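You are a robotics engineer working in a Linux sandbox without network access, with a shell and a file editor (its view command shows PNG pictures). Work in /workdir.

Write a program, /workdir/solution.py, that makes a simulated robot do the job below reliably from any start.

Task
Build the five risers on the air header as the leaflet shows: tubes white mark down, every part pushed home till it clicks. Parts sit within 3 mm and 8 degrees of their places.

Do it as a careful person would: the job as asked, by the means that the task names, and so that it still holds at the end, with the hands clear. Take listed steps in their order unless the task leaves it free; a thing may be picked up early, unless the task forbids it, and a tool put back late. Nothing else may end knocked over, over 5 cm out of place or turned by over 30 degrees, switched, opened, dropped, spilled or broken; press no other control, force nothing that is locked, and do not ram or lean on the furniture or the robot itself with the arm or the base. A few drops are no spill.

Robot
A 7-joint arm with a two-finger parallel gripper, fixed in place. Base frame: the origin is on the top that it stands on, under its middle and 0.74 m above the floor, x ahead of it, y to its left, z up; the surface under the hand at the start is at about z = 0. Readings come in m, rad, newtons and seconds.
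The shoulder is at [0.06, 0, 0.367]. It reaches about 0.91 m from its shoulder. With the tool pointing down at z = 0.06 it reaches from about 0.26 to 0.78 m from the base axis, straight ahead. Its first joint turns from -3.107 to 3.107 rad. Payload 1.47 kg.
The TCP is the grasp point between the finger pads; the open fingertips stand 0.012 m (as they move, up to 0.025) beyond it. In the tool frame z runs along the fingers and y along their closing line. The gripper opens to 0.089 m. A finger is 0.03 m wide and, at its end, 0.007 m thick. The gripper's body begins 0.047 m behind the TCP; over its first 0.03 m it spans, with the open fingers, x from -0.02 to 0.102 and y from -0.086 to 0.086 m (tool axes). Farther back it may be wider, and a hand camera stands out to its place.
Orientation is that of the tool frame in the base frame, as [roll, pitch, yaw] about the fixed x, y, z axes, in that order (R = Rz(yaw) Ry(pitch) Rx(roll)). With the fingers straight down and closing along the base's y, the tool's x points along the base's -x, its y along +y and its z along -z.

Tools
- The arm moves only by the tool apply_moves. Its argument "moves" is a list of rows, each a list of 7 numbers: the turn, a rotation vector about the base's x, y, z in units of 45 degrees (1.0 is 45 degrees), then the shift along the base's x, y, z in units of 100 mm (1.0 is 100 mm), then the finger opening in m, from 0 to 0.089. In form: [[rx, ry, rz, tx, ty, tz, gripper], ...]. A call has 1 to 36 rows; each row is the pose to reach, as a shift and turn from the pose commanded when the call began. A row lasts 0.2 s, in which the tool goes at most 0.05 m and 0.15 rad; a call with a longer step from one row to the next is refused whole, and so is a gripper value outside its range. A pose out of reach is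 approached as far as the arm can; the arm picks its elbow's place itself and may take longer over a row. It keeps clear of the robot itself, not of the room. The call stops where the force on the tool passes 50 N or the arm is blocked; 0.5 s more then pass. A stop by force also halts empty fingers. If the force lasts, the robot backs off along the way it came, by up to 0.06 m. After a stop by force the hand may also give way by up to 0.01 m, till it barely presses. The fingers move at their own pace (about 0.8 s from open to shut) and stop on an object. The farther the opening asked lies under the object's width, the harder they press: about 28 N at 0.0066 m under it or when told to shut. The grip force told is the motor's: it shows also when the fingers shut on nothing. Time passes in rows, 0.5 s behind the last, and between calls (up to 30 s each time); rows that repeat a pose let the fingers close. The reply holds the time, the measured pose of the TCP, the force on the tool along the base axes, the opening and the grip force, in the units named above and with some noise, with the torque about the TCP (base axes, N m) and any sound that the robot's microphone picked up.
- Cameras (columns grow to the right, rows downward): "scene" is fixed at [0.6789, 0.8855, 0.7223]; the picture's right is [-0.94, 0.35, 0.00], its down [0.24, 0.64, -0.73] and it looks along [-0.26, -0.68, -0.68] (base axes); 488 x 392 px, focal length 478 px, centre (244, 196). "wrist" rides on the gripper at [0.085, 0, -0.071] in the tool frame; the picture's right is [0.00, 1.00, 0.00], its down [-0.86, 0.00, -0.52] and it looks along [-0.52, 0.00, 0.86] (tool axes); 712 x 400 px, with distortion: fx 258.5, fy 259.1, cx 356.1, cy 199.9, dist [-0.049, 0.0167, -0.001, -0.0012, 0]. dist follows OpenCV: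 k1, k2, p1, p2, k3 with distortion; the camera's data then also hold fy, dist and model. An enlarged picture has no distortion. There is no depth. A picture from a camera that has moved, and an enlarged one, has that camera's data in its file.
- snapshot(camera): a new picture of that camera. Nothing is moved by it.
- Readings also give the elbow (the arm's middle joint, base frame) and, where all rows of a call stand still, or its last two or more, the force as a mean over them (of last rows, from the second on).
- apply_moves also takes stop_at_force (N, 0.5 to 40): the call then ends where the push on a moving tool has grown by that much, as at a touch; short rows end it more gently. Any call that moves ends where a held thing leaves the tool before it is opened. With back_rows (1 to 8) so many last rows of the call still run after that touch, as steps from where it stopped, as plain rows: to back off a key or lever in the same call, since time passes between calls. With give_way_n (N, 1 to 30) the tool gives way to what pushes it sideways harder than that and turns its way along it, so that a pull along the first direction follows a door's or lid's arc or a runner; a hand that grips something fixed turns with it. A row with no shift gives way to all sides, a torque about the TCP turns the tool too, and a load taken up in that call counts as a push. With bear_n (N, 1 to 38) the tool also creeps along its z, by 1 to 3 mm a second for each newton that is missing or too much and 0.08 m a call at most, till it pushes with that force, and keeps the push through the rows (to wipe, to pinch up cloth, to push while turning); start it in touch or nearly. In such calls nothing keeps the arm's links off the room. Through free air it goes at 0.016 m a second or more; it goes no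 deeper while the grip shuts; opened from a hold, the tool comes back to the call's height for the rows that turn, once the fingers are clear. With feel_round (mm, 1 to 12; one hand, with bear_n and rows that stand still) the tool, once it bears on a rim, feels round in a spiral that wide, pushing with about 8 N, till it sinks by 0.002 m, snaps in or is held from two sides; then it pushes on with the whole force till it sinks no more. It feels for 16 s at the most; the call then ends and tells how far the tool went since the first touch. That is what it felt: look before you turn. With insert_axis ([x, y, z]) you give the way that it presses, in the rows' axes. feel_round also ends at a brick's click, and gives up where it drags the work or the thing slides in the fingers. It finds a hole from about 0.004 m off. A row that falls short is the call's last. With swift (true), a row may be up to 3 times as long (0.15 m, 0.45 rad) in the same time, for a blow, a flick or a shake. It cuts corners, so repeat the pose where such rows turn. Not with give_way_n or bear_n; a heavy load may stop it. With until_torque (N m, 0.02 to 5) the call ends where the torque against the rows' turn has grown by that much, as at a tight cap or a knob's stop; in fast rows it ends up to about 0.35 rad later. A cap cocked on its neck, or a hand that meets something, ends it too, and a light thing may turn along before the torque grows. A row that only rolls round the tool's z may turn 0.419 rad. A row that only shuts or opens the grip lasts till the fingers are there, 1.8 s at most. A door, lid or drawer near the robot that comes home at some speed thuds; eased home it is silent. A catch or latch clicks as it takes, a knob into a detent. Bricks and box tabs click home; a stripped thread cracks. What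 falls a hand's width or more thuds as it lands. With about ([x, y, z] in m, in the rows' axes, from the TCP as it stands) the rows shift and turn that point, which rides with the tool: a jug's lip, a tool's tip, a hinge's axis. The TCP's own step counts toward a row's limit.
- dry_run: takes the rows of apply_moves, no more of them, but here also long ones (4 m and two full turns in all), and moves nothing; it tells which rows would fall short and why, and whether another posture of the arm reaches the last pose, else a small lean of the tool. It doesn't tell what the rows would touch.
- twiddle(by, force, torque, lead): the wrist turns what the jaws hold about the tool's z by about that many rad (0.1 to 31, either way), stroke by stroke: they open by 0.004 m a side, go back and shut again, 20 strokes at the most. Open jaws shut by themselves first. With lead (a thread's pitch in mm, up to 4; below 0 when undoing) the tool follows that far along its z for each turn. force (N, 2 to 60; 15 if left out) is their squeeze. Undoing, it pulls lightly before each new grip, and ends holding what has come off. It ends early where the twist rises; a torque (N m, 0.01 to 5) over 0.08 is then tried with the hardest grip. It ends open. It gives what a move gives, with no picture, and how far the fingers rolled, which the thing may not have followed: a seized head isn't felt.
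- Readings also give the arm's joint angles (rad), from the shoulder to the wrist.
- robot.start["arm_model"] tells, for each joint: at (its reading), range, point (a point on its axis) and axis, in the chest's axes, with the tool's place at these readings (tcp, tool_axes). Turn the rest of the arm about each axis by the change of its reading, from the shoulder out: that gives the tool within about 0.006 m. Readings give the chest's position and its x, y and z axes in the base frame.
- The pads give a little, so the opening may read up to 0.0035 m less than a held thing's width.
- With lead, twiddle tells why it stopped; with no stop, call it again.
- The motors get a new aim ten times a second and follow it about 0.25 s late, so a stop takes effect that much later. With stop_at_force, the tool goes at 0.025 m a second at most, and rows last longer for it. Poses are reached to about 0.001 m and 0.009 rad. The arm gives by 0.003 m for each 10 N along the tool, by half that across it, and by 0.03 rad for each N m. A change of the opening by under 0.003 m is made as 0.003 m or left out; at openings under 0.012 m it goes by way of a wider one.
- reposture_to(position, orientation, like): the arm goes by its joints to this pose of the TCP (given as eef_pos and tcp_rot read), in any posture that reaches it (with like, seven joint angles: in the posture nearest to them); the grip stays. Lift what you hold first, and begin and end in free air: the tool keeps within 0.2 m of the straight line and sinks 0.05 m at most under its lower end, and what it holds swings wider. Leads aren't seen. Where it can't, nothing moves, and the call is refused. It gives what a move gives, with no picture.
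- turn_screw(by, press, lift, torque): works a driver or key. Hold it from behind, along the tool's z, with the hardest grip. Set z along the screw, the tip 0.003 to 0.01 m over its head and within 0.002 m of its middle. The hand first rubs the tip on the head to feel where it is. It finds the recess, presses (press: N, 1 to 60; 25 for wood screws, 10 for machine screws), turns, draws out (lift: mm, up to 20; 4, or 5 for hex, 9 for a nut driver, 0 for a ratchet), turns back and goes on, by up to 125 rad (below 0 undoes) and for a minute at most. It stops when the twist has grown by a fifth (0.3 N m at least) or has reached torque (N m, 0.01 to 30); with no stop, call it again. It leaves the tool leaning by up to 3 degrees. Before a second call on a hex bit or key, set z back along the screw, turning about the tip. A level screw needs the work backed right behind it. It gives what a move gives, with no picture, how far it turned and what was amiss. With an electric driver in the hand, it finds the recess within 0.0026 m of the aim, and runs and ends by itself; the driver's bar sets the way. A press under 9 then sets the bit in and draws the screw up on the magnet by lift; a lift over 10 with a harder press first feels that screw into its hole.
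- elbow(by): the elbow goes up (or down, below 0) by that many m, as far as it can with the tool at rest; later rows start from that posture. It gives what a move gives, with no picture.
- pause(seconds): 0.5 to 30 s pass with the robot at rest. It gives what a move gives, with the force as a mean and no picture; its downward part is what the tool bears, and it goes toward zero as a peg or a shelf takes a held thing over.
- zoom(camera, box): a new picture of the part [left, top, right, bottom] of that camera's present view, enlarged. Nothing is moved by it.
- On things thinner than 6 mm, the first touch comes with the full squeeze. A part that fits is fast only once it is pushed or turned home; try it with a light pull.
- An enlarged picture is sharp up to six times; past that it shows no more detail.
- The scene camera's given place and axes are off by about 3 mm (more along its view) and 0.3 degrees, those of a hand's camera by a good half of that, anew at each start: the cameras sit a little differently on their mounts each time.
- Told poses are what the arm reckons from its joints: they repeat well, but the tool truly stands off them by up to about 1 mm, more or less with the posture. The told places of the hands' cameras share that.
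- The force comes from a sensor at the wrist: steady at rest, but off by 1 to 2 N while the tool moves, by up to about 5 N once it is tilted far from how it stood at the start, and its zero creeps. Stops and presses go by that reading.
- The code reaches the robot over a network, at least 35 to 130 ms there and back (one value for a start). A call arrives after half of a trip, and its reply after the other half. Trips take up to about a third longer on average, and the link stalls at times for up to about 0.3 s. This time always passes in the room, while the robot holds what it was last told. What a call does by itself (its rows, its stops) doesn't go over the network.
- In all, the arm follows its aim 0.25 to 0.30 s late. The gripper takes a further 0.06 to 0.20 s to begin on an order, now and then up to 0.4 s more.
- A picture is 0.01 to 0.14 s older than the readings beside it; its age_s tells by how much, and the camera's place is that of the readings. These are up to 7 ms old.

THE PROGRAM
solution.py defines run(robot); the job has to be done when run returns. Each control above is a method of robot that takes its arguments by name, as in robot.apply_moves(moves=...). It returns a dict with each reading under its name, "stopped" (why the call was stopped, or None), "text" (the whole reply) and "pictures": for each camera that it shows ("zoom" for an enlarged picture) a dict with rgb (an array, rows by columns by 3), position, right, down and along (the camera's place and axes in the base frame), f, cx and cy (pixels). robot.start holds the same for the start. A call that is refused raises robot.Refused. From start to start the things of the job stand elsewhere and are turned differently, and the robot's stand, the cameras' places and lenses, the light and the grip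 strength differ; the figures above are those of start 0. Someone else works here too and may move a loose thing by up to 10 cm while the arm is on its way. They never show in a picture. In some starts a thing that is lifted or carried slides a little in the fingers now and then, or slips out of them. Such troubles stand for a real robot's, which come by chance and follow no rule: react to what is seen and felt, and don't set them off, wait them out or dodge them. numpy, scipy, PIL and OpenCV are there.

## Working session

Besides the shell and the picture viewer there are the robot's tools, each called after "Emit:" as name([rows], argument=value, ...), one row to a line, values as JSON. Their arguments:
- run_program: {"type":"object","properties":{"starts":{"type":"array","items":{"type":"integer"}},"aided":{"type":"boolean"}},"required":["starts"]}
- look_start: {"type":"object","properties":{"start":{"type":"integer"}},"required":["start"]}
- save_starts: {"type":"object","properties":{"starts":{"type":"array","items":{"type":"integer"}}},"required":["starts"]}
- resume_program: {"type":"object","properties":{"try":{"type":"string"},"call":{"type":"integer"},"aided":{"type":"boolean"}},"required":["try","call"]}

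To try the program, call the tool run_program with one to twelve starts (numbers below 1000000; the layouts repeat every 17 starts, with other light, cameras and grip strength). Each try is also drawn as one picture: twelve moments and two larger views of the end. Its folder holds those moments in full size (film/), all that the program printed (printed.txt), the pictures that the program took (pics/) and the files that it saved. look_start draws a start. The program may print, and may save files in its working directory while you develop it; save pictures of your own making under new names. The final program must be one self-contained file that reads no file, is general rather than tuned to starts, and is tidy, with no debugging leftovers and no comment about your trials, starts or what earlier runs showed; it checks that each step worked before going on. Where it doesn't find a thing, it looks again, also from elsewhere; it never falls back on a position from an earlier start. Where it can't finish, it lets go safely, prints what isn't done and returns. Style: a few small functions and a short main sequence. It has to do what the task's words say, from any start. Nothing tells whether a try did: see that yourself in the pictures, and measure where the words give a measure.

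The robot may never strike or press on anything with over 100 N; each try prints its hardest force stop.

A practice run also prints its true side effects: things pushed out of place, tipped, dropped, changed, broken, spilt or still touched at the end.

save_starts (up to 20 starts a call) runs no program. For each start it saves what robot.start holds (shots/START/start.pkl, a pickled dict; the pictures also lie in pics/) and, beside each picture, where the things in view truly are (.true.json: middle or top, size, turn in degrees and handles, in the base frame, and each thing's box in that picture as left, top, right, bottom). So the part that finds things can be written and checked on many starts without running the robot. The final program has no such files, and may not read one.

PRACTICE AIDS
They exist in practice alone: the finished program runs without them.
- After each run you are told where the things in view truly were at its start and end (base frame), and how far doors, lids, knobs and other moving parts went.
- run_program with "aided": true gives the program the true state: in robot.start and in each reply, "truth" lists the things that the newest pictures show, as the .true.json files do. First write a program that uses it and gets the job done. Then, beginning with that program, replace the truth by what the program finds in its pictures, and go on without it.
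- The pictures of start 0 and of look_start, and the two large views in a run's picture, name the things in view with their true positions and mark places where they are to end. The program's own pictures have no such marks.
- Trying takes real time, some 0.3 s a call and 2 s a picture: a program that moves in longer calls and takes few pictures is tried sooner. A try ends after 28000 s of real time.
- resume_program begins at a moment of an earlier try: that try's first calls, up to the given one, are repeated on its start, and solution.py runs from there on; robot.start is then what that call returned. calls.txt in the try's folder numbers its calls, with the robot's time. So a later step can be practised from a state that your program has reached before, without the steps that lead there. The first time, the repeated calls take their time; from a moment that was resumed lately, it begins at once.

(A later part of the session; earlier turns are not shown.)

```bash
cd /workdir && ls src dev tmp | head -80 && wc -l src/*.py && cat src/10_geo.py src/20_arm.py src/30_things.py
```

```text
dev:
base0.py
hook.py
kin0.py
kin1.py
r.py
survey.py

src:
10_geo.py
20_arm.py
30_things.py
40_robot.py
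50_view.py
55_fit.py
58_find.py
60_plan.py
65_shop.py
70_job.py

tmp:
a.png
b.png
cal.pkl
common.py
g.py
h.py
h33.py
ins.py
k.py
lib.py
m.py
o.py
parts.pkl
parts_old.pkl
run.py
sc0.png
sc1.png
src_033
t.py
t1.py
t10.py
t11.py
t12.py
t13.py
t14.py
t2.py
t3.py
t4.py
t5.py
t6.py
t7.py
t8.py
t9.py
v1.py
v2.py
v3.py
wr0.png
wr1.png
wr2.png
  156 src/10_geo.py
  193 src/20_arm.py
  112 src/30_things.py
  124 src/40_robot.py
  110 src/50_view.py
  135 src/55_fit.py
  164 src/58_find.py
  134 src/60_plan.py
  197 src/65_shop.py
  285 src/70_job.py
 1610 total
"""Builds the five risers of the leaflet on the air header.

The bench is found in the scene picture and measured with the wrist camera. Each part is then looked at,
picked, checked in the hand, set on its riser and pressed until it clicks. Poses are 4 x 4 matrices in the
base frame; a part's own frame has its origin at the end that goes down and its z along its axis.
"""
import collections
import contextlib
import functools
import itertools
import warnings

import cv2
import numpy as np
from scipy.spatial.transform import Rotation

warnings.filterwarnings('ignore', 'Gimbal lock')
MM = 0.001
X, Y, Z = np.eye(3)
RANDOM = np.random.default_rng(0)


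class Setback(Exception):
    """A step did not work; it may work after a new look."""


# ---------------------------------------------------------------- poses and solids

def unit(v):
    return v / (np.linalg.norm(v, axis=-1, keepdims=True) + 1e-12)


def shift(v):
    v = np.asarray(v, float)
    pose = np.tile(np.eye(4), v.shape[:-1] + (1, 1))
    pose[..., :3, 3] = v
    return pose


def turn(axis, angle):
    k = np.zeros((4, 4))
    k[:3, :3] = np.cross(np.eye(3), axis)
    angle = np.asarray(angle, float)[..., None, None]
    return np.eye(4) + np.sin(angle) * k + (1 - np.cos(angle)) * (k @ k)


def frame(origin, rotation):
    pose = shift(origin)
    pose[..., :3, :3] = rotation
    return pose


def twist(v):
    """The pose for a shift v[:3] and a rotation vector v[3:]."""
    return frame(v[..., :3], Rotation.from_rotvec(v[..., 3:]).as_matrix())


def between(a, b):
    """Shift and rotation vector, in base axes, that take pose a to pose b."""
    rotation = b[..., :3, :3] @ np.swapaxes(a[..., :3, :3], -1, -2)
    return np.concatenate([b[..., :3, 3] - a[..., :3, 3], Rotation.from_matrix(rotation).as_rotvec()], -1)


def apply(pose, points):
    return points @ np.swapaxes(pose[..., :3, :3], -1, -2) + pose[..., None, :3, 3]


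def circle(count):
    return np.arange(count) * 2 * np.pi / count


inv = np.linalg.inv
OTHER, BLUE, RED, GREEN, GOLD, DARK, PALE, UNSEEN = range(8)
STEEL, BORE, BRASS = 7, 8, 9
SOLID = np.dtype([('pose', float, (4, 4)), ('half', float, 3), ('round', bool), ('colour', int)])
NOTHING = np.zeros(0, SOLID)


def box(x0, x1, y0, y1, z0, z1):
    """A box from its bounds in mm."""
    low, high = MM * np.array([(x0, y0, z0), (x1, y1, z1)])
    return np.array([(shift((low + high) / 2), (high - low) / 2, False, OTHER)], SOLID)


def rod(z0, z1, radius, colour=OTHER, x=0, y=0):
    """A cylinder along z, in mm."""
    middle, half = MM * np.array([(x, y, (z0 + z1) / 2), (radius, radius, (z1 - z0) / 2)])
    return np.array([(shift(middle), half, True, colour)], SOLID)


def join(*solids):
    return np.concatenate(solids)


def moved(pose, solids):
    solids = solids.copy()
    solids['pose'] = pose @ solids['pose']
    return solids


def local(solids, points, weight=1):
    """The x, y and z of n points (directions, with weight 0) in each of m solids' frames, as m x n arrays."""
    back = inv(solids['pose']).astype(np.float32)
    points = points.astype(np.float32).T
    return [back[:, i, :3] @ points + weight * back[:, i, 3:] for i in range(3)]


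def distances(solids, points):
    """Signed distances from each solid (rows) to each point (columns)."""
    x, y, z = local(solids, points)
    half, is_round = solids['half'].astype(np.float32), solids['round'][:, None]
    a = np.where(is_round, np.sqrt(x * x + y * y), np.abs(x)) - half[:, 0:1]
    b = np.where(is_round, a * 0 - 1, np.abs(y) - half[:, 1:2])
    c = np.abs(z) - half[:, 2:3]
    outside = np.sqrt(sum(np.maximum(d, 0) ** 2 for d in (a, b, c)))
    return outside + np.minimum(np.maximum(np.maximum(a, b), c), 0)


def clearance(solids, poses, balls, horizon=0.03):
    """For each pose, the least gap between the solids and the balls (x, y, z, radius) that ride with it."""
    middle = balls[:, :3].mean(0, keepdims=True)
    reach = (np.linalg.norm(balls[:, :3] - middle, axis=1) + balls[:, 3]).max()
    flat = poses.reshape(-1, 4, 4)
    gaps = np.full(len(flat), horizon)
    for i in range(0, len(flat), 100):
        near = distances(solids, apply(flat[i:i + 100], middle)[:, 0]) < reach + horizon
        which = i + np.flatnonzero(near.any(0))
        if len(which):
            gap = distances(solids[near.any(1)], apply(flat[which], balls[:, :3]).reshape(-1, 3)).min(0)
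            gaps[which] = np.minimum(horizon, (gap.reshape(len(which), -1) - balls[:, 3]).min(1))
    return gaps.reshape(poses.shape[:-2])


def cast(rods, eyes, rays):
    """Range to, and colour of, the first cylinder that each ray meets."""
    (x, y, z), (u, v, w) = local(rods, eyes), local(rods, rays, 0)
    radius, half = rods['half'].astype(np.float32).T[::2, :, None]
    flat = u * u + v * v + 1e-12
    middle = -(x * u + y * v) / flat
    room = (radius ** 2 - (x + middle * u) ** 2 - (y + middle * v) ** 2) / flat
    width, w = np.sqrt(np.maximum(room, 0)), np.where(np.abs(w) < 1e-6, np.float32(1e-6), w)
    enter = np.maximum(middle - width, -z / w - half / np.abs(w))
    leave = np.minimum(middle + width, -z / w + half / np.abs(w))
    enter[(room < 0) | (enter > leave)] = np.inf
    depth = enter.min(0)
    return depth, np.where(np.isfinite(depth), rods['colour'][enter.argmin(0)], OTHER)


def hull_points(solids):
    """Points round both ends of each solid."""
    ring = np.c_[np.cos(circle(16)), np.sin(circle(16))]
    square = ring / np.abs(ring).max(1, keepdims=True)
    ends = [np.r_[np.c_[shape, -np.ones(16)], np.c_[shape, np.ones(16)]] for shape in (square, ring)]
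    return apply(solids['pose'], np.array(ends)[solids['round'].astype(int)] * solids['half'][:, None])


# ---------------------------------------------------------------- the arm's shape and kinematics

SHOULDER, UPPER_ARM = np.array([0.06, 0, 0.367]), np.array([0.0525, 0, 0.293])
FOREARM, WRIST = np.array([-0.0775, 0, 0.3425]), np.array([-0.076, 0, 0.2468])
HALF_TURN = turn(Z, np.pi)
LOW = np.array([-2.9, -1.9, -2.9, 0.6, -2.85, -1.4, -2.85])
HIGH = np.array([2.9, 1.9, 2.9, 2.9, 2.85, 2.4, 2.85])
LINK_BALLS = {link: MM * np.array(balls) for link, balls in {
    1: [(0, 0, 180, 50)],
    2: [(-52, 0, -100, 50), (-30, 55, -70, 44), (0, 55, 0, 48), (0, 10, 0, 50), (0, -30, 0, 50)],
    3: [(0, -70, 0, 48), (-35, -68, 42, 44), (-70, -65, 85, 44), (-77, 0, 105, 48), (-77, 0, 150, 46)],
    4: [(0, 0, -150, 44), (0, -28, -118, 40), (0, -55, -85, 38), (0, -55, -42, 40), (0, -55, 0, 42)],
    5: [(0, -15, 0, 44), (0, 40, 0, 44), (-38, 32, 0, 42), (-76, 25, 0, 42), (-76, 0, -5, 45), (-76, 0, 30, 45),
        (-76, 0, 62, 45), (-76, 0, 92, 45)]}.items()}
STAND = join(box(-140, 139, -130, 213, 65, 101), rod(0, 66, 113), rod(100, 425, 62, x=60),
             rod(100, 1400, 35, x=-90, y=170))
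PAD_LENGTH, PAD_HALF_WIDTH, FULL_OPENING = 0.038, 0.0155, 0.089


def fingertip(opening):
    """How far the fingertips stand beyond the TCP."""
    return np.sqrt(0.055 ** 2 - (opening / 2 - 0.009) ** 2) - 0.030


def finger_balls(opening):
    """Balls that fill both fingers up to their knuckles."""
    finger = [(x, y, 0, 0) for x in (-15.5, 0, 15.5) for y in (0, 7)]
    finger += [(x, 3.5, -3.5, 3.5) for x in (-12, -6, 0, 6, 12)]
    finger += [(x, 3.5, z, 3.5) for x in (-12, 12) for z in (-10, -17, -25, -34)]
    finger += [(x, 7, z, 7) for x in (-6, 6) for z in (-14, -23, -32)]
    finger += [(x, 9, -44, 9) for x in (-7, 7)]
    finger = MM * np.array(finger) + (0, opening / 2, fingertip(opening), 0)
    return np.r_[finger, finger * (1, -1, 1, 1)]


def hand_shape(opening):
    """Boxes round what the wrist camera sees of the hand."""
    near, tip = opening / 2 / MM, fingertip(opening) / MM
    finger = join(box(-16, 16, near, near + 14, tip - 40, tip), box(-16, 16, near - 6, near + 20, tip - 54, tip - 36),
                  box(-14, 14, 20, near + 42, -60, tip - 45))
    return join(finger, moved(HALF_TURN, finger), box(-24, 24, -52, 52, -70, -46))


def palm_balls(opening):
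    """Balls that fill the finger linkage, the gripper's body and the camera."""
    wide = np.interp(opening, (0.012, 0.030, 0.089), (58, 65, 86))
    side = [(0, wide - 10, z, 13) for z in (-50, -68)] + [(0, (wide + opening / MM / 2) / 2, -35, 13)]
    side += [(x, y, -56, 12) for x in (-13, 14) for y in (0, 21, 42)] + [(0, 0, -56, 12), (0, 22, -56, 12)]
    side += [(0, y, -80, 29) for y in (0, 28)] + [(x, 24, z, 31) for x in (-12, 3) for z in (-112, -138)]
    side += [(-48, 8, z, 18) for z in (-87, -108)]
    side += [(91, 0, -84, 23), (68, 0, -97, 12), (48, 0, -108, 12)]
    side = MM * np.array(side)
    return np.unique(np.r_[side, side * (1, -1, 1, 1)], axis=0)


def links(q):
    """Frames of the six links and of the tool, for joint angles q[..., 7]."""
    frames, pose = [], shift(SHOULDER)
    for joint, offset in enumerate((0 * Z, 0 * Z, UPPER_ARM, 0 * Z, 0 * Z, 0 * Z, 0 * Z)):
        before = {4: FOREARM, 6: WRIST}.get(joint, 0 * Z)
        pose = pose @ shift(before) @ turn((Z, Y)[joint % 2], q[..., joint]) @ shift(offset)
        frames.append(pose)
    return frames[:6] + [pose @ HALF_TURN]


def jacobian(frames):
    tool = frames[6][..., :3, 3]
    pivots = [frames[i][..., :3, 3] for i in (0, 1, 1, 3, 4, 5, 6)]
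    axes = [frames[i][..., :3, (2, 1)[i % 2]] for i in range(7)]
    return np.stack([np.concatenate([np.cross(a, tool - p), a], -1) for a, p in zip(axes, pivots)], -1)


def allowed(q):
    return ((q > LOW) & (q < HIGH)).all(-1)


def postures(pose, count=40):
    """Joint angles that reach a tool pose, one set for each of many angles of the last joint."""
    def about(axis, angle):
        return turn(axis, angle)[..., :3, :3]

    def within(rotation, v):
        return np.einsum('nji,nj->ni', rotation, v)

    q7, branch = np.repeat(np.linspace(LOW[6], HIGH[6], count), 2), np.tile([1, -1], count)
    hand = (pose @ HALF_TURN)[:3, :3] @ about(Z, -q7)
    span = pose[:3, 3] - hand @ WRIST - SHOULDER
    bend = ((span ** 2).sum(1) - UPPER_ARM @ UPPER_ARM - FOREARM @ FOREARM) / 2
    with np.errstate(invalid='ignore'):
        q4 = np.arccos(unit(UPPER_ARM) @ unit(FOREARM)) + np.arccos(bend / np.linalg.norm(UPPER_ARM) / np.linalg.norm(FOREARM))
        seen4, seen6 = about(Y, -q4) @ UPPER_ARM + FOREARM, within(hand, span)
        q6 = branch * np.arccos(seen4[:, 2] / np.hypot(seen6[:, 0], seen6[:, 2])) - np.arctan2(seen6[:, 0], seen6[:, 2])
    q6 = (q6 + np.pi) % (2 * np.pi) - np.pi
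    wrist = hand @ about(Y, -q6)
    seen5 = within(wrist, span)
    q5 = np.arctan2(-seen5[:, 1] / seen4[:, 0], seen5[:, 0] / seen4[:, 0])
    arm = wrist @ about(Z, -q5) @ about(Y, -q4)
    q = [np.c_[np.arctan2(s * arm[:, 1, 2], s * arm[:, 0, 2]), s * np.arccos(np.clip(arm[:, 2, 2], -1, 1)),
               np.arctan2(s * arm[:, 2, 1], -s * arm[:, 2, 0]), q4, q5, q6, q7] for s in (1, -1)]
    q = np.concatenate(q)
    return q[allowed(q)]


def follow(q, pose):
    """Where the joints go when the tool moves straight to a nearby pose; NaN where they can't follow."""
    start = q
    for _ in range(4):
        frames = links(q)
        j, error = jacobian(frames), between(frames[6], pose)
        jt = np.swapaxes(j, -1, -2)
        q = q + (jt @ np.linalg.solve(j @ jt + 1e-5 * np.eye(6), error[..., None]))[..., 0]
    good = (np.abs(error).max(-1) < 0.002) & (np.abs(q - start).max(-1) < 0.6) & allowed(q)
    return q, good


def arm_clearance(solids, frames):
    """Least gap between the arm's links and the solids, and between the hand and the upper arm."""
    gaps = [clearance(solids, frames[link], balls) for link, balls in LINK_BALLS.items()]
    hand = apply(frames[6], MM * np.array([(0, 0, -20), (0, 0, -100), (70, 0, -85)]))
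    upper = apply(frames[1], MM * np.array([(0, 50, 0), (0, 30, 120), (0, 0, 200), (50, 0, 290)]))
    gaps.append(np.linalg.norm(hand[..., None, :] - upper[..., None, :, :], axis=-1).min((-1, -2)) - 0.13)
    return np.min(gaps, 0)


def hand_clearance(solids, poses, opening):
    return np.minimum(clearance(solids, poses, finger_balls(opening)), clearance(solids, poses, palm_balls(opening)) - 0.003)


def awkwardness(q):
    """A cost that prefers a high elbow, a bent wrist and joints away from their limits."""
    near_limit = np.maximum(0, 0.5 - np.minimum(q - LOW, HIGH - q)).sum(-1)
    elbow = links(q)[2][..., 2, 3]
    return (4 * (0.66 - elbow) + 2 * near_limit + 0.5 * np.clip(0.4 - q[..., 5], 0, 1)
            + 0.6 * np.maximum(0, np.abs(q[..., 0]) - 1.5) + 1.5 * np.clip(-q[..., 1] - 0.5, 0, 1))


def reach(solids, path, now):
    """The best joint angles for each of a few nearby tool poses, and their cost; None if there are none."""
    q = postures(path[0])
    track = [q]
    for pose in path[1:]:
        if len(q):
            q, good = follow(track[-1], pose)
            track = [earlier[good] for earlier in track + [q]]
            q = track[-1]
    if not len(q):
        return None
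    track = np.stack(track, 1)
    gap = arm_clearance(solids, links(track)).min(1)
    cost = awkwardness(track).max(1) + 0.12 * np.abs(track[:, 0] - now).sum(1) + 30 * (0.03 - gap)
    best = np.argmin(np.where(gap > 0.008, cost, np.inf))
    return (track[best], cost[best]) if gap[best] > 0.008 else None


def route(gap, start, goal):
    """Corners of a joint-space path along which gap(q) stays open: straight if possible, else from two random trees."""
    ends, end_gaps = np.array([start, goal]), gap(np.array([start, goal]))

    def free_part(a, b):
        """The farthest point towards b that can be reached from a."""
        q = np.linspace(a, b, 2 + int(np.linalg.norm(b - a) / 0.035))
        from_ends = np.linalg.norm(q[:, None] - ends, axis=-1)
        needed = np.minimum(0.02, (np.minimum(end_gaps - 0.001, 0.7 * end_gaps) + 0.02 * from_ends).min(1))
        for i in range(0, len(q), 24):
            blocked = np.flatnonzero(gap(q[i:i + 24]) < needed[i:i + 24])
            if len(blocked):
                return q[max(0, i + blocked[0] - 3)]
        return b

    def is_free(a, b):
        return np.array_equal(free_part(a, b), b)

    def grow(tree, target):
        branch = min(tree, key=lambda nodes: np.linalg.norm(nodes[-1] - target))
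        tree.append(branch + [free_part(branch[-1], target)])
        return tree[-1][-1]

    if is_free(start, goal):
        return [start, goal]
    trees = [[start]], [[goal]]
    for attempt in range(500):
        near = start + RANDOM.random() * (goal - start) + RANDOM.normal(size=7) * min(1, 0.25 + 0.01 * attempt)
        near[1] *= RANDOM.uniform(0.3, 1)
        reached = grow(trees[attempt % 2], np.clip(near, LOW, HIGH))
        if np.array_equal(grow(trees[1 - attempt % 2], reached), reached):
            nodes, path, i = trees[0][-1] + trees[1][-1][-2::-1], [start], 0
            while i < len(nodes) - 1:
                i = next(k for k in range(len(nodes) - 1, i, -1) if k == i + 1 or is_free(nodes[i], nodes[k]))
                path.append(nodes[i])
            return path
    raise Setback('no free way for the arm')


# ---------------------------------------------------------------- the workplace and the parts

def collar(length=None):
    """The blue push-in end of a fitting: its lower one, or the upper one of a fitting of that length."""
    end = join(rod(0.6, 2.4, 10.25, BLUE), rod(0, 3, 9.65, BLUE), rod(-0.02, 1, 6.3, BORE), rod(3, 5, 9.3, STEEL))
    return end if length is None else moved(shift(length * MM * Z) @ turn(X, np.pi), end)


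def tube(length):
    return join(rod(0.8, 16, 6.35, BLUE), rod(16, 18, 6.35, PALE), rod(18, length - 0.8, 6.35, BLUE),
                rod(0, length, 5.6, BLUE), rod(-0.02, length + 0.02, 4.2, BORE))


def sideways(height, *rods):
    """Rods that stand out to the front of a fitting."""
    return moved(shift(height * MM * Z) @ turn(X, np.pi / 2), join(*rods))


class Kind:
    """A kind of part, in mm.

    grips are the round stretches (from, to, width) that the fingers may hold, sink is how far the part overlaps
    the one below, lean the tilt of its axis when it lies, mark the height of a white mark that tells its ends
    apart, and beacons the colours and heights by which it is first noticed.
    """

    def __init__(self, name, length, body, grips, handle=NOTHING, sink=16, lean=90, mark=None, beacons=((BLUE, 1.5),)):
        self.name, self.body, self.grips, self.handle, self.beacons = name, body, MM * np.array(grips), handle, beacons
        self.length, self.sink, self.lean, self.mark = length * MM, sink * MM, np.radians(lean), mark and mark * MM
        self.radius = body['half'][:, 0].max()
        self.rods, self.hull = join(body, handle), join(rod(0, length, self.radius / MM), handle)
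        self.middle = shift(self.length / 2 * Z)
        self.end_for_end = self.middle @ turn(Y, np.pi) @ inv(self.middle)

    def resting(self, headings):
        """Poses on the level z = 0, in three groups: lying at these headings, upright and upside down."""
        groups = turn(Z, headings) @ turn(Y, -self.lean), turn(Y, [0]), turn(Y, [np.pi])
        return [shift(-apply(poses[0], hull_points(self.body))[..., 2].min() * Z) @ poses for poses in groups]


class Part:
    """A part is racked, resting, held, seated on its riser, or fast."""

    def __init__(self, kind, pose, state='resting'):
        self.kind, self.pose, self.state = kind, pose, state

    @property
    def rods(self):
        return moved(self.pose, self.kind.rods)

    @property
    def middle(self):
        return (self.pose @ self.kind.middle)[:3, 3]

    def distance(self, other):
        return np.linalg.norm(self.middle - other.middle)

    def skin(self, pose):
        """Balls of no size all over the part, in the frame of a pose."""
        hull = hull_points(moved(inv(pose) @ self.pose, self.kind.hull))
        points = np.linspace(hull[:, :16:2], hull[:, 16::2], 4).reshape(-1, 3)
        return np.c_[points, np.zeros(len(points))]


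KINDS = {kind.name: kind for kind in (
    Kind('short tube', 52, tube(52), [(0, 52, 12.7)], mark=17, beacons=((BLUE, 10), (BLUE, 26))),
    Kind('long tube', 78, tube(78), [(0, 78, 12.7)], mark=17, beacons=((BLUE, 10), (BLUE, 39))),
    Kind('green valve', 50, join(collar(), rod(5, 19, 10.4, STEEL), rod(19, 31, 10.4, GREEN), rod(31, 45, 10.4, STEEL),
                                 collar(50)), [(1, 49, 20.8)], mark=23),
    Kind('red valve', 56, join(collar(), rod(5, 51, 10.4, DARK), collar(56)), [(1, 55, 20.8)],
         join(sideways(28, rod(5, 13, 7.5, DARK), rod(13, 15, 7, RED)), rod(14, 42, 3.2, RED, y=-17.7),
              rod(14, 42, 3.2, RED, y=-19.7))),
    Kind('white valve', 50, join(collar(), rod(5, 45, 10.4, PALE), collar(50)), [(1, 49, 20.8)],
         sideways(25, rod(5, 14, 5, BRASS), rod(16.3, 22.7, 6.9, BRASS))),
    Kind('coupler', 60, join(collar(), rod(5, 21.5, 10.4, STEEL), rod(21.5, 35, 8.8, STEEL), rod(35, 57, 9.7, STEEL),
                             rod(57, 60, 9.2, RED), rod(59, 60.02, 6, BORE)), [(35, 57, 19.4), (1, 21.5, 20.8)],
         beacons=((BLUE, 1.5), (RED, 58.5))),
    Kind('end cap', 26, join(collar(), rod(5, 26, 10.4, DARK)), [(1, 26, 20.8)]),
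    Kind('silencer', 52, join(collar(), rod(5, 21, 10.4, DARK), rod(21, 31, 9.1, GOLD), rod(31, 41, 8.4, GOLD),
                              rod(41, 50, 7.7, GOLD), rod(50, 52, 6.4, GOLD)), [(1, 21, 20.8)], lean=95),
    Kind('gauge', 44, join(collar(), rod(5, 26, 10.4, STEEL), rod(26, 44, 21, DARK), rod(43, 44.02, 19, PALE)),
         [(26, 44, 42), (1, 26, 20.8)], lean=67, beacons=((BLUE, 1.5), (PALE, 44))),
    Kind('dust plug', 19, join(rod(0, 9, 5.4, GOLD), rod(9, 19, 8.7, GOLD)), [(9, 19, 17.4)], sink=9,
         beacons=((GOLD, 12),)))}
RISERS = [('short tube', 'green valve', 'short tube', 'gauge'),
          ('long tube', 'red valve', 'short tube', 'coupler', 'dust plug'),
          ('long tube', 'end cap'),
          ('long tube', 'red valve', 'short tube', 'coupler', 'dust plug'),
          ('short tube', 'white valve', 'short tube', 'silencer')]

PORTS = [shift((x, 0, 0.052)) for x in (-0.14, -0.07, 0, 0.07, 0.14)]
RACK = [(kind, shift((x, y, 0.005))) for kind, y in (('short tube', -0.03), ('short tube', 0.015), ('long tube', 0.06))
        for x in (-0.2215, -0.2615, -0.3015)]
SEATED, NEARLY_HOME = shift(0.0015 * Z), shift(0.003 * Z)
PORT = Kind('port', 5, collar(5), [])
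RACK_TOP = join(*[moved(slot, rod(-5, 11, 20)) for _, slot in RACK])
PORT_COLLARS = join(*[moved(port, collar(0)) for port in PORTS])
HEADER = join(box(-165, 165, -15, 15, 0, 32), box(-196, 174, -9, 9, 7, 25), box(100, 120, -40, 40, 0, 12),
              box(-120, -100, -40, 40, 0, 12),
              *[moved(port, join(rod(-20, -3, 12.5), rod(-3, 0, 10.3))) for port in PORTS])
BOARDS = join(box(-322, -200, -50, 80, 0, 16), box(195, 384, -43, 97, 0, 10))
PEGS = join(*[rod(10, 20.5, 11 if x < 300 and y < 0 else 6, x=x, y=y)
              for x in (208.5, 262.5, 316.5, 370.5) for y in (-27.5, 27.5, 82.5) if (x, y) != (262.5, 27.5)])
TABLE = box(-1500, 1500, -1500, 1500, -200, 0)
WORKTOP = box(-600, 800, -320, 500, -100, 100)
ROOM = join(box(440, 630, -50, 105, 0, 25), box(560, 940, 220, 420, 0, 350), box(800, 950, -60, 80, 0, 150),
            box(-190, 1500, 420, 600, 280, 360), box(-1500, 1500, 510, 700, 0, 2000), box(-1200, -950, -1500, 1500, 0, 2000),
            box(-700, -450, -650, -380, 0, 120))
CARD = turn(X, -np.pi / 6)
LEAFLET = join(moved(CARD, box(-215, 215, -4, 4, 0, 302)), box(-215, 215, 0, 190, 0, 3), box(-215, 215, 145, 195, 0, 255))
```

```bash
cd /workdir && cat src/40_robot.py src/50_view.py src/55_fit.py
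```

```text
# ---------------------------------------------------------------- moving the robot

class Arm:
    """The robot's controls, with poses as matrices."""

    def __init__(self, robot):
        self.robot, self.clicks, self.opening, self.load = robot, 0, FULL_OPENING, None
        self.note(robot.start)
        pictures = robot.start['pictures']
        self.sizes = {camera: np.array(picture['rgb'].shape[1::-1]) for camera, picture in pictures.items()}
        self.focal = pictures['wrist']['f']
        self.camera = inv(self.pose) @ camera_pose(pictures['wrist'])

    def note(self, reply):
        """Takes in a reply; the part in the hand, if any, moves along."""
        pose = frame(reply['eef_pos'], Rotation.from_euler('xyz', reply['tcp_rot']).as_matrix())
        if self.load:
            self.load.pose = pose @ inv(self.pose) @ self.load.pose
        self.reply, self.q, self.pose = reply, np.array(reply['joint angles']), pose
        self.clicks += any('heard' in line and 'snap' in line for line in reply['text'].splitlines())
        if self.load and (reply['opening'] < 0.005 or 'left the tool' in (reply['stopped'] or '')):
            self.load = None
            raise Setback('the part slipped out of the fingers')
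        return reply

    def nudge(self, step, rest=0, pace=0.04, **options):
        """Shifts and turns the tool by step, in rows of at most pace, and rests there for some rows."""
        count = int(np.ceil(max(1e-6, np.linalg.norm(step[:3]) / pace, np.linalg.norm(step[3:]) / 0.14)))
        shares = np.minimum(1, np.arange(1, count + rest + 1) / count)
        rows = [[*(share * step[3:] * 4 / np.pi).tolist(), *(share * step[:3] * 10).tolist(), float(self.opening)]
                for share in shares]
        return self.note(self.robot.apply_moves(moves=rows, **options))

    def move(self, pose, **options):
        return self.nudge(between(self.pose, pose), **options)

    def grip(self, opening):
        self.opening = min(opening, FULL_OPENING)
        return self.nudge(np.zeros(6))['opening']

    def force(self):
        return np.array(self.nudge(np.zeros(6), rest=1)['mean force'])

    def swing(self, q, pose):
        angles = Rotation.from_matrix(pose[:3, :3]).as_euler('xyz')
        reply = self.note(self.robot.reposture_to(position=pose[:3, 3].tolist(), orientation=angles.tolist(), like=q.tolist()))
        if reply['stopped']:
            raise Setback(reply['stopped'])

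    def trace(self, corners, pose):
        """Follows a joint-space path in short swings; False if the arm refuses or strays from it."""
        for a, b in zip(corners, corners[1:]):
            done, stride = 0, 1 / max(1, np.ceil(np.abs(b - a).max() / 0.6))
            while done < 1:
                for share in np.minimum(1, done + stride * np.array([1.0001, 0.5, 0.25, 1.3])):
                    q = a + share * (b - a)
                    try:
                        self.swing(q, pose if b is corners[-1] and share == 1 else links(q)[6])
                        break
                    except self.robot.Refused:
                        continue
                else:
                    return False
                done = share
                if np.abs(self.q - q).max() > 0.15:
                    return False
        return True

    def travel(self, solids, q, pose):
        """Takes the arm and its load round the solids to a posture, and lets it come to rest."""
        def gap(angles):
            frames = links(angles)
            gaps = [arm_clearance(solids, frames), hand_clearance(solids, frames[6], self.reply['opening'])]
            return np.min(gaps + ([clearance(solids, frames[6], self.load.skin(self.pose))] if self.load else []), 0)

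        for _ in range(4):
            if self.trace(route(gap, self.q, q), pose) or np.abs(between(self.pose, pose)).max() < 0.004:
                return self.nudge(np.zeros(6))
        raise Setback('the arm would not take the way planned')

    def picture(self, camera, middle, zoom):
        """An enlarged picture round a point, given as shares of the camera's width and height."""
        half = 0.5 / zoom
        middle = np.clip(middle, half, 1 - half)
        bounds = np.r_[middle - half, middle + half] * np.tile(self.sizes[camera] - 0.01, 2)
        picture = self.robot.zoom(camera=camera, box=np.maximum(bounds, 0).tolist())['pictures']['zoom']
        view = View(picture, self.pose @ self.camera if camera == 'wrist' else camera_pose(picture))
        view.explain(moved(self.pose, hand_shape(self.reply['opening'])), 0)
        return view

    def close_up(self, point, width):
        """A wrist picture that spans about width at a point."""
        x, y, z = apply(inv(self.pose @ self.camera), point[None])[0]
        size = self.sizes['wrist']
        zoom = np.clip(size[1] * z / self.focal / width, 1, 6)
        return self.picture('wrist', 0.5 + self.focal * np.array([x, y]) / z / size, zoom)

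    def panorama(self):
        """All that the wrist camera sees, in four enlarged pictures."""
        return [self.picture('wrist', np.array(middle), 2) for middle in itertools.product((0.25, 0.75), repeat=2)]

    def overlook(self, solids, point, distance, lean, earlier=()):
        """Takes the wrist camera to look at a point, turned as differently from earlier tool poses as is easy."""
        poses = np.array([shift(point) @ turn(Z, side) @ turn(Y, tilt) @ turn(Z, roll - side) @ turn(X, np.pi)
                          @ shift(-distance * Z) @ inv(self.camera)
                          for tilt in (lean, lean + 0.35) for side in circle(8) for roll in circle(8)])
        eyes = (poses @ self.camera)[:, :3, 3]
        sight = shift(point + np.linspace(0.3, 1, 12)[:, None, None] * (eyes - point))
        poses = poses[(clearance(solids, sight, np.zeros((1, 4))).min(0) > 0.012)
                      & (hand_clearance(solids, poses, self.opening) > 0.02)]
        options = []
        for pose in poses[RANDOM.permutation(len(poses))]:
            found = reach(solids, [pose], self.q)
            if found:
                novelty = min([1.6] + [np.linalg.norm(between(other, pose)[3:]) for other in earlier])
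                aslant = np.linalg.norm((pose @ self.camera)[:2, 2])
                options.append((found[1] - 1.5 * novelty + 2 * aslant, found[0][0], pose))
            if len(options) == 40:
                break
        if not options:
            raise Setback('no place to look from')
        self.travel(solids, *min(options, key=lambda option: option[0])[1:])


# ---------------------------------------------------------------- pictures

def camera_pose(picture):
    axes = Rotation.from_matrix(np.c_[picture['right'], picture['down'], picture['along']])
    return frame(picture['position'], axes.as_matrix())


def colour_labels(rgb):
    """The colour class of each pixel; the wooden table is OTHER."""
    red, green, blue = np.moveaxis(np.log(rgb + 8), -1, 0)
    warm, yellow, light = red - green, green - blue, rgb.max(-1)
    dim = light / np.clip(np.percentile(light[::4, ::4], 80), 120, 255)
    tests = {BLUE: (warm + yellow < -0.3) & (yellow < 0.08), GREEN: (warm < -0.2) & (yellow > 0.08),
             RED: (warm > 0.45) & (yellow < 0.1 + 0.25 * warm), GOLD: (yellow > 0.59) & (warm < 0.5) & (light > 50),
             DARK: dim < np.where(warm + yellow < 0.35, 0.48, 0.25), PALE: warm + yellow < 0.25}
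    return np.select(list(tests.values()), list(tests), OTHER).astype(np.uint8)


class View:
    """A picture without distortion, and where it was taken from."""

    def __init__(self, picture, pose):
        self.pose, self.focal, self.centre = pose, picture['f'], np.array([picture['cx'], picture['cy']]) - 0.5
        self.smooth = cv2.GaussianBlur(picture['rgb'].astype(np.float32), (0, 0), 0.7)
        self.labels = colour_labels(self.smooth)
        self.unexplained = self.labels.copy()

    @property
    def eye(self):
        return self.pose[:3, 3]

    def project(self, points):
        seen = (points - self.eye) @ self.pose[:3, :3]
        return self.centre + self.focal * seen[..., :2] / np.maximum(seen[..., 2:], 1e-3)

    def rays(self, pixels):
        flat = (pixels - self.centre) / self.focal
        return unit(np.concatenate([flat, np.ones_like(flat[..., :1])], -1)) @ self.pose[:3, :3].T

    def label_at(self, pixels, labels=None):
        labels = self.labels if labels is None else labels
        u, v = np.moveaxis(np.rint(pixels).astype(int), -1, 0)
        inside = (u >= 0) & (v >= 0) & (u < labels.shape[1]) & (v < labels.shape[0])
        return np.where(inside, labels[v * inside, u * inside], UNSEEN)

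    def shows(self, point):
        pixel, size = self.project(point), np.array(self.labels.shape[::-1])
        return (np.abs(pixel - size / 2) < size / 2 + 0.02 * self.focal / np.linalg.norm(point - self.eye)).all()

    def explain(self, solids, margin):
        """Marks what the solids, grown by a margin, cover in the picture as known."""
        solids = solids.copy()
        solids['half'] += margin
        for points in hull_points(solids):
            points = np.linspace(points[:16], points[16:], 12).reshape(-1, 3)
            points = points[(points - self.eye) @ self.pose[:3, 2] > 0.02]
            if len(points) > 2:
                cv2.fillConvexPoly(self.unexplained, cv2.convexHull(np.rint(self.project(points)).astype(np.int32)), UNSEEN)

    def on_level(self, pixels, height):
        rays = self.rays(pixels)
        return self.eye + rays * (height - self.eye[2]) / np.minimum(rays[..., 2:], -0.05)


# ---------------------------------------------------------------- finding the bench and the leaflet

def on_table(spots):
    """Poses for rows of x, y and heading."""
    return shift(spots * (1, 1, 0)) @ turn(Z, spots[..., 2])


def match(view, marks, spots):
    """The place on the table, near one of the spots, where marks (point, colour, weight) fit best, and how well."""
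    points, colours, weights = (np.array(column) for column in zip(*marks))

    def score(tried):
        return (view.label_at(view.project(apply(on_table(tried), points))) == colours) @ weights / weights.clip(0).sum()

    best = spots[np.concatenate([score(some) for some in np.array_split(spots, 1 + len(spots) // 5000)]).argmax()]
    for spread in (1, 0.7, 0.5):
        tried = best + spread * RANDOM.normal(size=(1500, 3)) * (0.004, 0.004, 0.02)
        scores = score(tried)
        best = tried[np.argsort(-scores)[:30]].mean(0)
    return on_table(best), scores.max()


def find_bench(view):
    """The header's frame, from the pattern of its blue ports and the tubes in the rack."""
    rim = 0.008 * np.c_[np.cos(circle(4)), np.sin(circle(4)), np.zeros(4)]
    marks = [(point, BLUE, 1) for port in PORTS for point in apply(port, rim - 0.001 * Z)]
    marks += [(port[:3, 3] + side * 0.03 * X, BLUE, -2) for port in PORTS for side in (-1, 1)]
    marks += [(slot[:3, 3] + height * Z, BLUE, 1) for _, slot in RACK for height in (0.028, 0.046)]
    blue = np.argwhere(view.labels == BLUE)[::3, ::-1]
    middles = view.on_level(blue, 0.05)[:, :2]
    spots = [(x, y, heading) for x, y in middles[np.linalg.norm(middles, axis=1) < 1] for heading in circle(180)]
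    return match(view, marks, np.array(spots + [(0, 0, 0)]))


def find_leaflet(view, bench):
    """The frame of the leaflet's lower edge, from the risers drawn on it."""
    drawn = {BLUE: [(-185, 53), (-185, 137), (-103, 60), (-103, 80), (-103, 169), (-22, 58), (-22, 78), (61, 60), (61, 80),
                    (61, 169), (143, 53), (143, 137)],
             DARK: [(-185, 175), (-100, 129), (63, 129), (-22, 113), (143, 158)], GOLD: [(-103, 239), (61, 239)],
             PALE: [(-200, 230), (-150, 230), (-22, 160), (-22, 220), (20, 190), (190, 240)]}
    marks = [(apply(CARD, MM * np.array([(x, 0, z)]))[0], colour, 1) for colour in drawn for x, z in drawn[colour]]
    spots = np.mgrid[-0.3:0.2:0.006, 0.04:0.42:0.006, -0.6:0.6:0.04].reshape(3, -1).T
    spots = np.c_[apply(bench, spots * (1, 1, 0))[:, :2], spots[:, 2] + np.arctan2(bench[1, 0], bench[0, 0])]
    return match(view, marks, spots)


# ---------------------------------------------------------------- fitting models to edges

# How well a surface of a colour (rows) goes with a pixel's class (columns).
#                    OTHER BLUE RED GREEN GOLD DARK PALE UNSEEN
MATCHES = np.array([[1.0, 0.2, 0.3, 0.3, 0.3, 0.8, 0.7, 0],      # OTHER
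                    [0.0, 1.0, 0.0, 0.0, 0.0, 0.1, 0.1, 0],      # BLUE
                    [0.1, 0.0, 1.0, 0.0, 0.0, 0.1, 0.0, 0],      # RED
                    [0.0, 0.0, 0.0, 1.0, 0.0, 0.1, 0.4, 0],      # GREEN
                    [0.3, 0.0, 0.0, 0.0, 1.0, 0.1, 0.1, 0],      # GOLD
                    [0.1, 0.1, 0.4, 0.0, 0.0, 1.0, 0.3, 0],      # DARK
                    [0.3, 0.0, 0.0, 0.0, 0.3, 0.1, 1.0, 0],      # PALE
                    [0.45, 0.1, 0.0, 0.0, 0.2, 0.35, 1.0, 0],    # STEEL
                    [0.1, 0.8, 0.6, 0.0, 0.0, 1.0, 0.3, 0],      # BORE
                    [0.7, 0.0, 0.0, 0.0, 1.0, 0.4, 0.4, 0]])     # BRASS


def contours(rods, eye):
    """Points on the cylinders' rims and flanks, the direction of the contour there, and a weight."""
    radius, half = rods['half'][:, :1], rods['half'][:, 2:]
    x, y, _ = local(rods, eye[None])
    aside = np.arccos(np.minimum(1, radius / (np.hypot(x, y) + 1e-9)))
    flanks = np.repeat(np.arctan2(y, x) + aside * (1, -1), 8, axis=1)
    angles = np.c_[np.tile(circle(32), (len(rods), 2)), flanks]
    heights = half * np.r_[np.repeat((-1, 1), 32), np.tile(np.linspace(-0.8, 0.8, 8), 2)]
    on_rim = np.arange(80) < 64
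    points = np.stack([radius * np.cos(angles), radius * np.sin(angles), heights], -1)
    along = np.stack([-np.sin(angles) * on_rim, np.cos(angles) * on_rim, 0 * angles + ~on_rim], -1)
    weights = np.minimum(1, np.where(on_rim, radius * 100, half * 150))
    points, ahead = apply(rods['pose'], points), apply(rods['pose'], points + 1e-4 * along)
    return points.reshape(-1, 3), ahead.reshape(-1, 3), weights.ravel()


def edges(view, rods, span, others=NOTHING):
    """Looks for the edges of the rods, which stand among others, within span.

    Returns points, the ways across, how far off each edge lies, its weight, and how clearly it shows.
    """
    points, ahead, weights = contours(rods, view.eye)
    pixels, depth = view.project(points), (points - view.eye) @ view.pose[:3, 2]
    across = unit(view.project(ahead) - pixels)[:, ::-1] * (1, -1)
    scale = view.focal / max(0.03, np.median(depth))
    (near_a, side_a), (near_b, side_b) = (cast(join(rods, others), view.eye[None], view.rays(pixels + way * scale * across))
                                          for way in (-0.00025, 0.00025))
    shown = ((side_a != side_b) & (np.maximum(side_a, side_b) != BORE)
             & (np.minimum(near_a, near_b) > np.linalg.norm(points - view.eye, axis=1) - 0.0025)
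             & (view.label_at(pixels, view.unexplained) != UNSEEN) & (depth > 0.03))
    points, weights, pixels, depth, across, side_a, side_b = (
        values[shown] for values in (points, weights, pixels, depth, across, side_a, side_b))
    if not len(points):
        return points, points, weights, weights, weights
    gap, limit = int(np.clip(0.0007 * scale, 2, 5)), int(span * scale) + 2
    steps = np.arange(-limit - gap, limit + gap + 1)
    lines = (pixels[:, None] + steps[:, None] * across[:, None]).astype(np.float32)
    profile = cv2.remap(view.smooth, lines, None, cv2.INTER_LINEAR, borderMode=cv2.BORDER_REPLICATE)
    slope = np.linalg.norm(np.gradient(profile, axis=1), axis=-1)
    before, here, after = (slope[:, gap + i:len(steps) - gap + i] for i in (-1, 0, 1))
    labels = view.label_at(lines)
    label_a, label_b = labels[:, :-2 * gap], labels[:, 2 * gap:]
    alike = (label_a == label_b) & (np.maximum(side_a, side_b) != BRASS)[:, None]
    merit = (np.sqrt(np.minimum(1, here / 20)) * (here >= before) * (here > after) * np.where(alike, 0.25, 1)
             * MATCHES[side_a[:, None], label_a] * MATCHES[side_b[:, None], label_b] * (1 - 0.4 * np.abs(steps[gap:-gap]) / limit))
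    best = np.arange(len(points)), merit.argmax(1)
    fine = 0.5 * (after[best] - before[best]) / np.maximum(2 * here[best] - before[best] - after[best], 1e-3)
    offsets = (best[1] - limit + fine.clip(-0.5, 0.5)) * depth / view.focal
    ways = np.c_[across, -(across * (pixels - view.centre)).sum(1) / view.focal] @ view.pose[:3, :3].T
    trust = merit[best] ** 2 / (1 + (offsets / max(0.3 * span, 0.4 / scale)) ** 2)
    return points, ways, offsets, weights * min(1, scale / 4000), trust


def all_edges(views, rods, span, others):
    return [np.concatenate(column) for column in zip(*[edges(view, rods, span, others) for view in views])]


def support(views, rods, others):
    """How much of the rods' outline is found in the views, and how much should be."""
    *_, weights, trust = all_edges(views, rods, 0.0012, others)
    return weights @ np.sqrt(trust), weights.sum()


def levers(points, ways, pose):
    """How the edges shift with a twist of a pose, in its own axes."""
    return np.c_[ways @ pose[:3, :3], np.cross(points - pose[:3, 3], ways) @ pose[:3, :3]]


def solve(rows, offsets, weights, drift, leeway):
    """A weighted least-squares step; leeway says how far each unknown may stray from its first guess."""
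    hold = (0.0004 / np.asarray(leeway)) ** 2
    return np.linalg.solve(rows.T * weights @ rows + np.diag(hold), rows.T @ (weights * offsets) - hold * drift)


def displaced(kind, pose, step, axes):
    """The pose after a shift and a turn about the part's middle, both given on the axes."""
    middle = frame((pose @ kind.middle)[:3, 3], axes)
    return middle @ twist(step) @ inv(middle) @ pose


def fit(views, kind, pose, play, axes=np.eye(3), others=NOTHING, drift=np.zeros(6)):
    """The pose at which a part's edges lie on those in the views, and its drift from the pose given.

    play says how far the part may shift and turn on the axes; the search begins at the drift given.
    """
    for span in (4, 4, 3, 2, 1.5, 1, 0.7):
        tried = displaced(kind, pose, drift, axes)
        points, ways, offsets, weights, trust = all_edges(views, moved(tried, kind.rods), span * MM, others)
        rows = levers(points, ways, frame((tried @ kind.middle)[:3, 3], axes))
        drift = drift + solve(rows, offsets, weights * trust, drift, play)
    return displaced(kind, pose, drift, axes), drift


def best_fit(views, kind, pose, play, axes, others):
    """The best of several fits that begin at different places, and the share of its outline that is found."""
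    wide = 3 * np.diag(play)[np.array(play) > np.repeat((0.001, 0.03), 3)]
    options = []
    for first in np.r_[np.zeros((1, 6)), wide, -wide]:
        fitted, drift = fit(views, kind, pose, play, axes, others, first)
        found, expected = support(views, moved(fitted, kind.rods), others)
        options.append((fitted, (found + 1) / (expected + 4), np.linalg.norm(drift / play)))
    return max(options, key=lambda option: option[1] - 0.02 * option[2])[:2]


def calibrate(shots, bench, camera):
    """The bench's pose and the camera's place on the tool, from pairs of a tool pose and a view of the ports."""
    drift, leeway = np.zeros(12), (0.02, 0.02, 0.0004, 1e-5, 1e-5, 0.05, 0.0012, 0.0012, 0.002, 0.003, 0.003, 0.003)
    for span in (5, 5, 4, 3, 2, 1.5, 1, 1):
        found = []
        for tool, view in shots:
            view.pose = tool @ camera
            points, ways, offsets, weights, trust = edges(view, moved(bench, PORT_COLLARS), span * MM)
            found.append((np.c_[levers(points, ways, bench), -levers(points, ways, view.pose)], offsets, weights * trust))
        rows, offsets, weights = (np.concatenate(column) for column in zip(*found))
        step = solve(rows, offsets, weights / 12, drift, leeway)
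        bench, camera, drift = bench @ twist(step[:6]), camera @ twist(step[6:]), drift + step
    return bench, camera, weights.sum()
```

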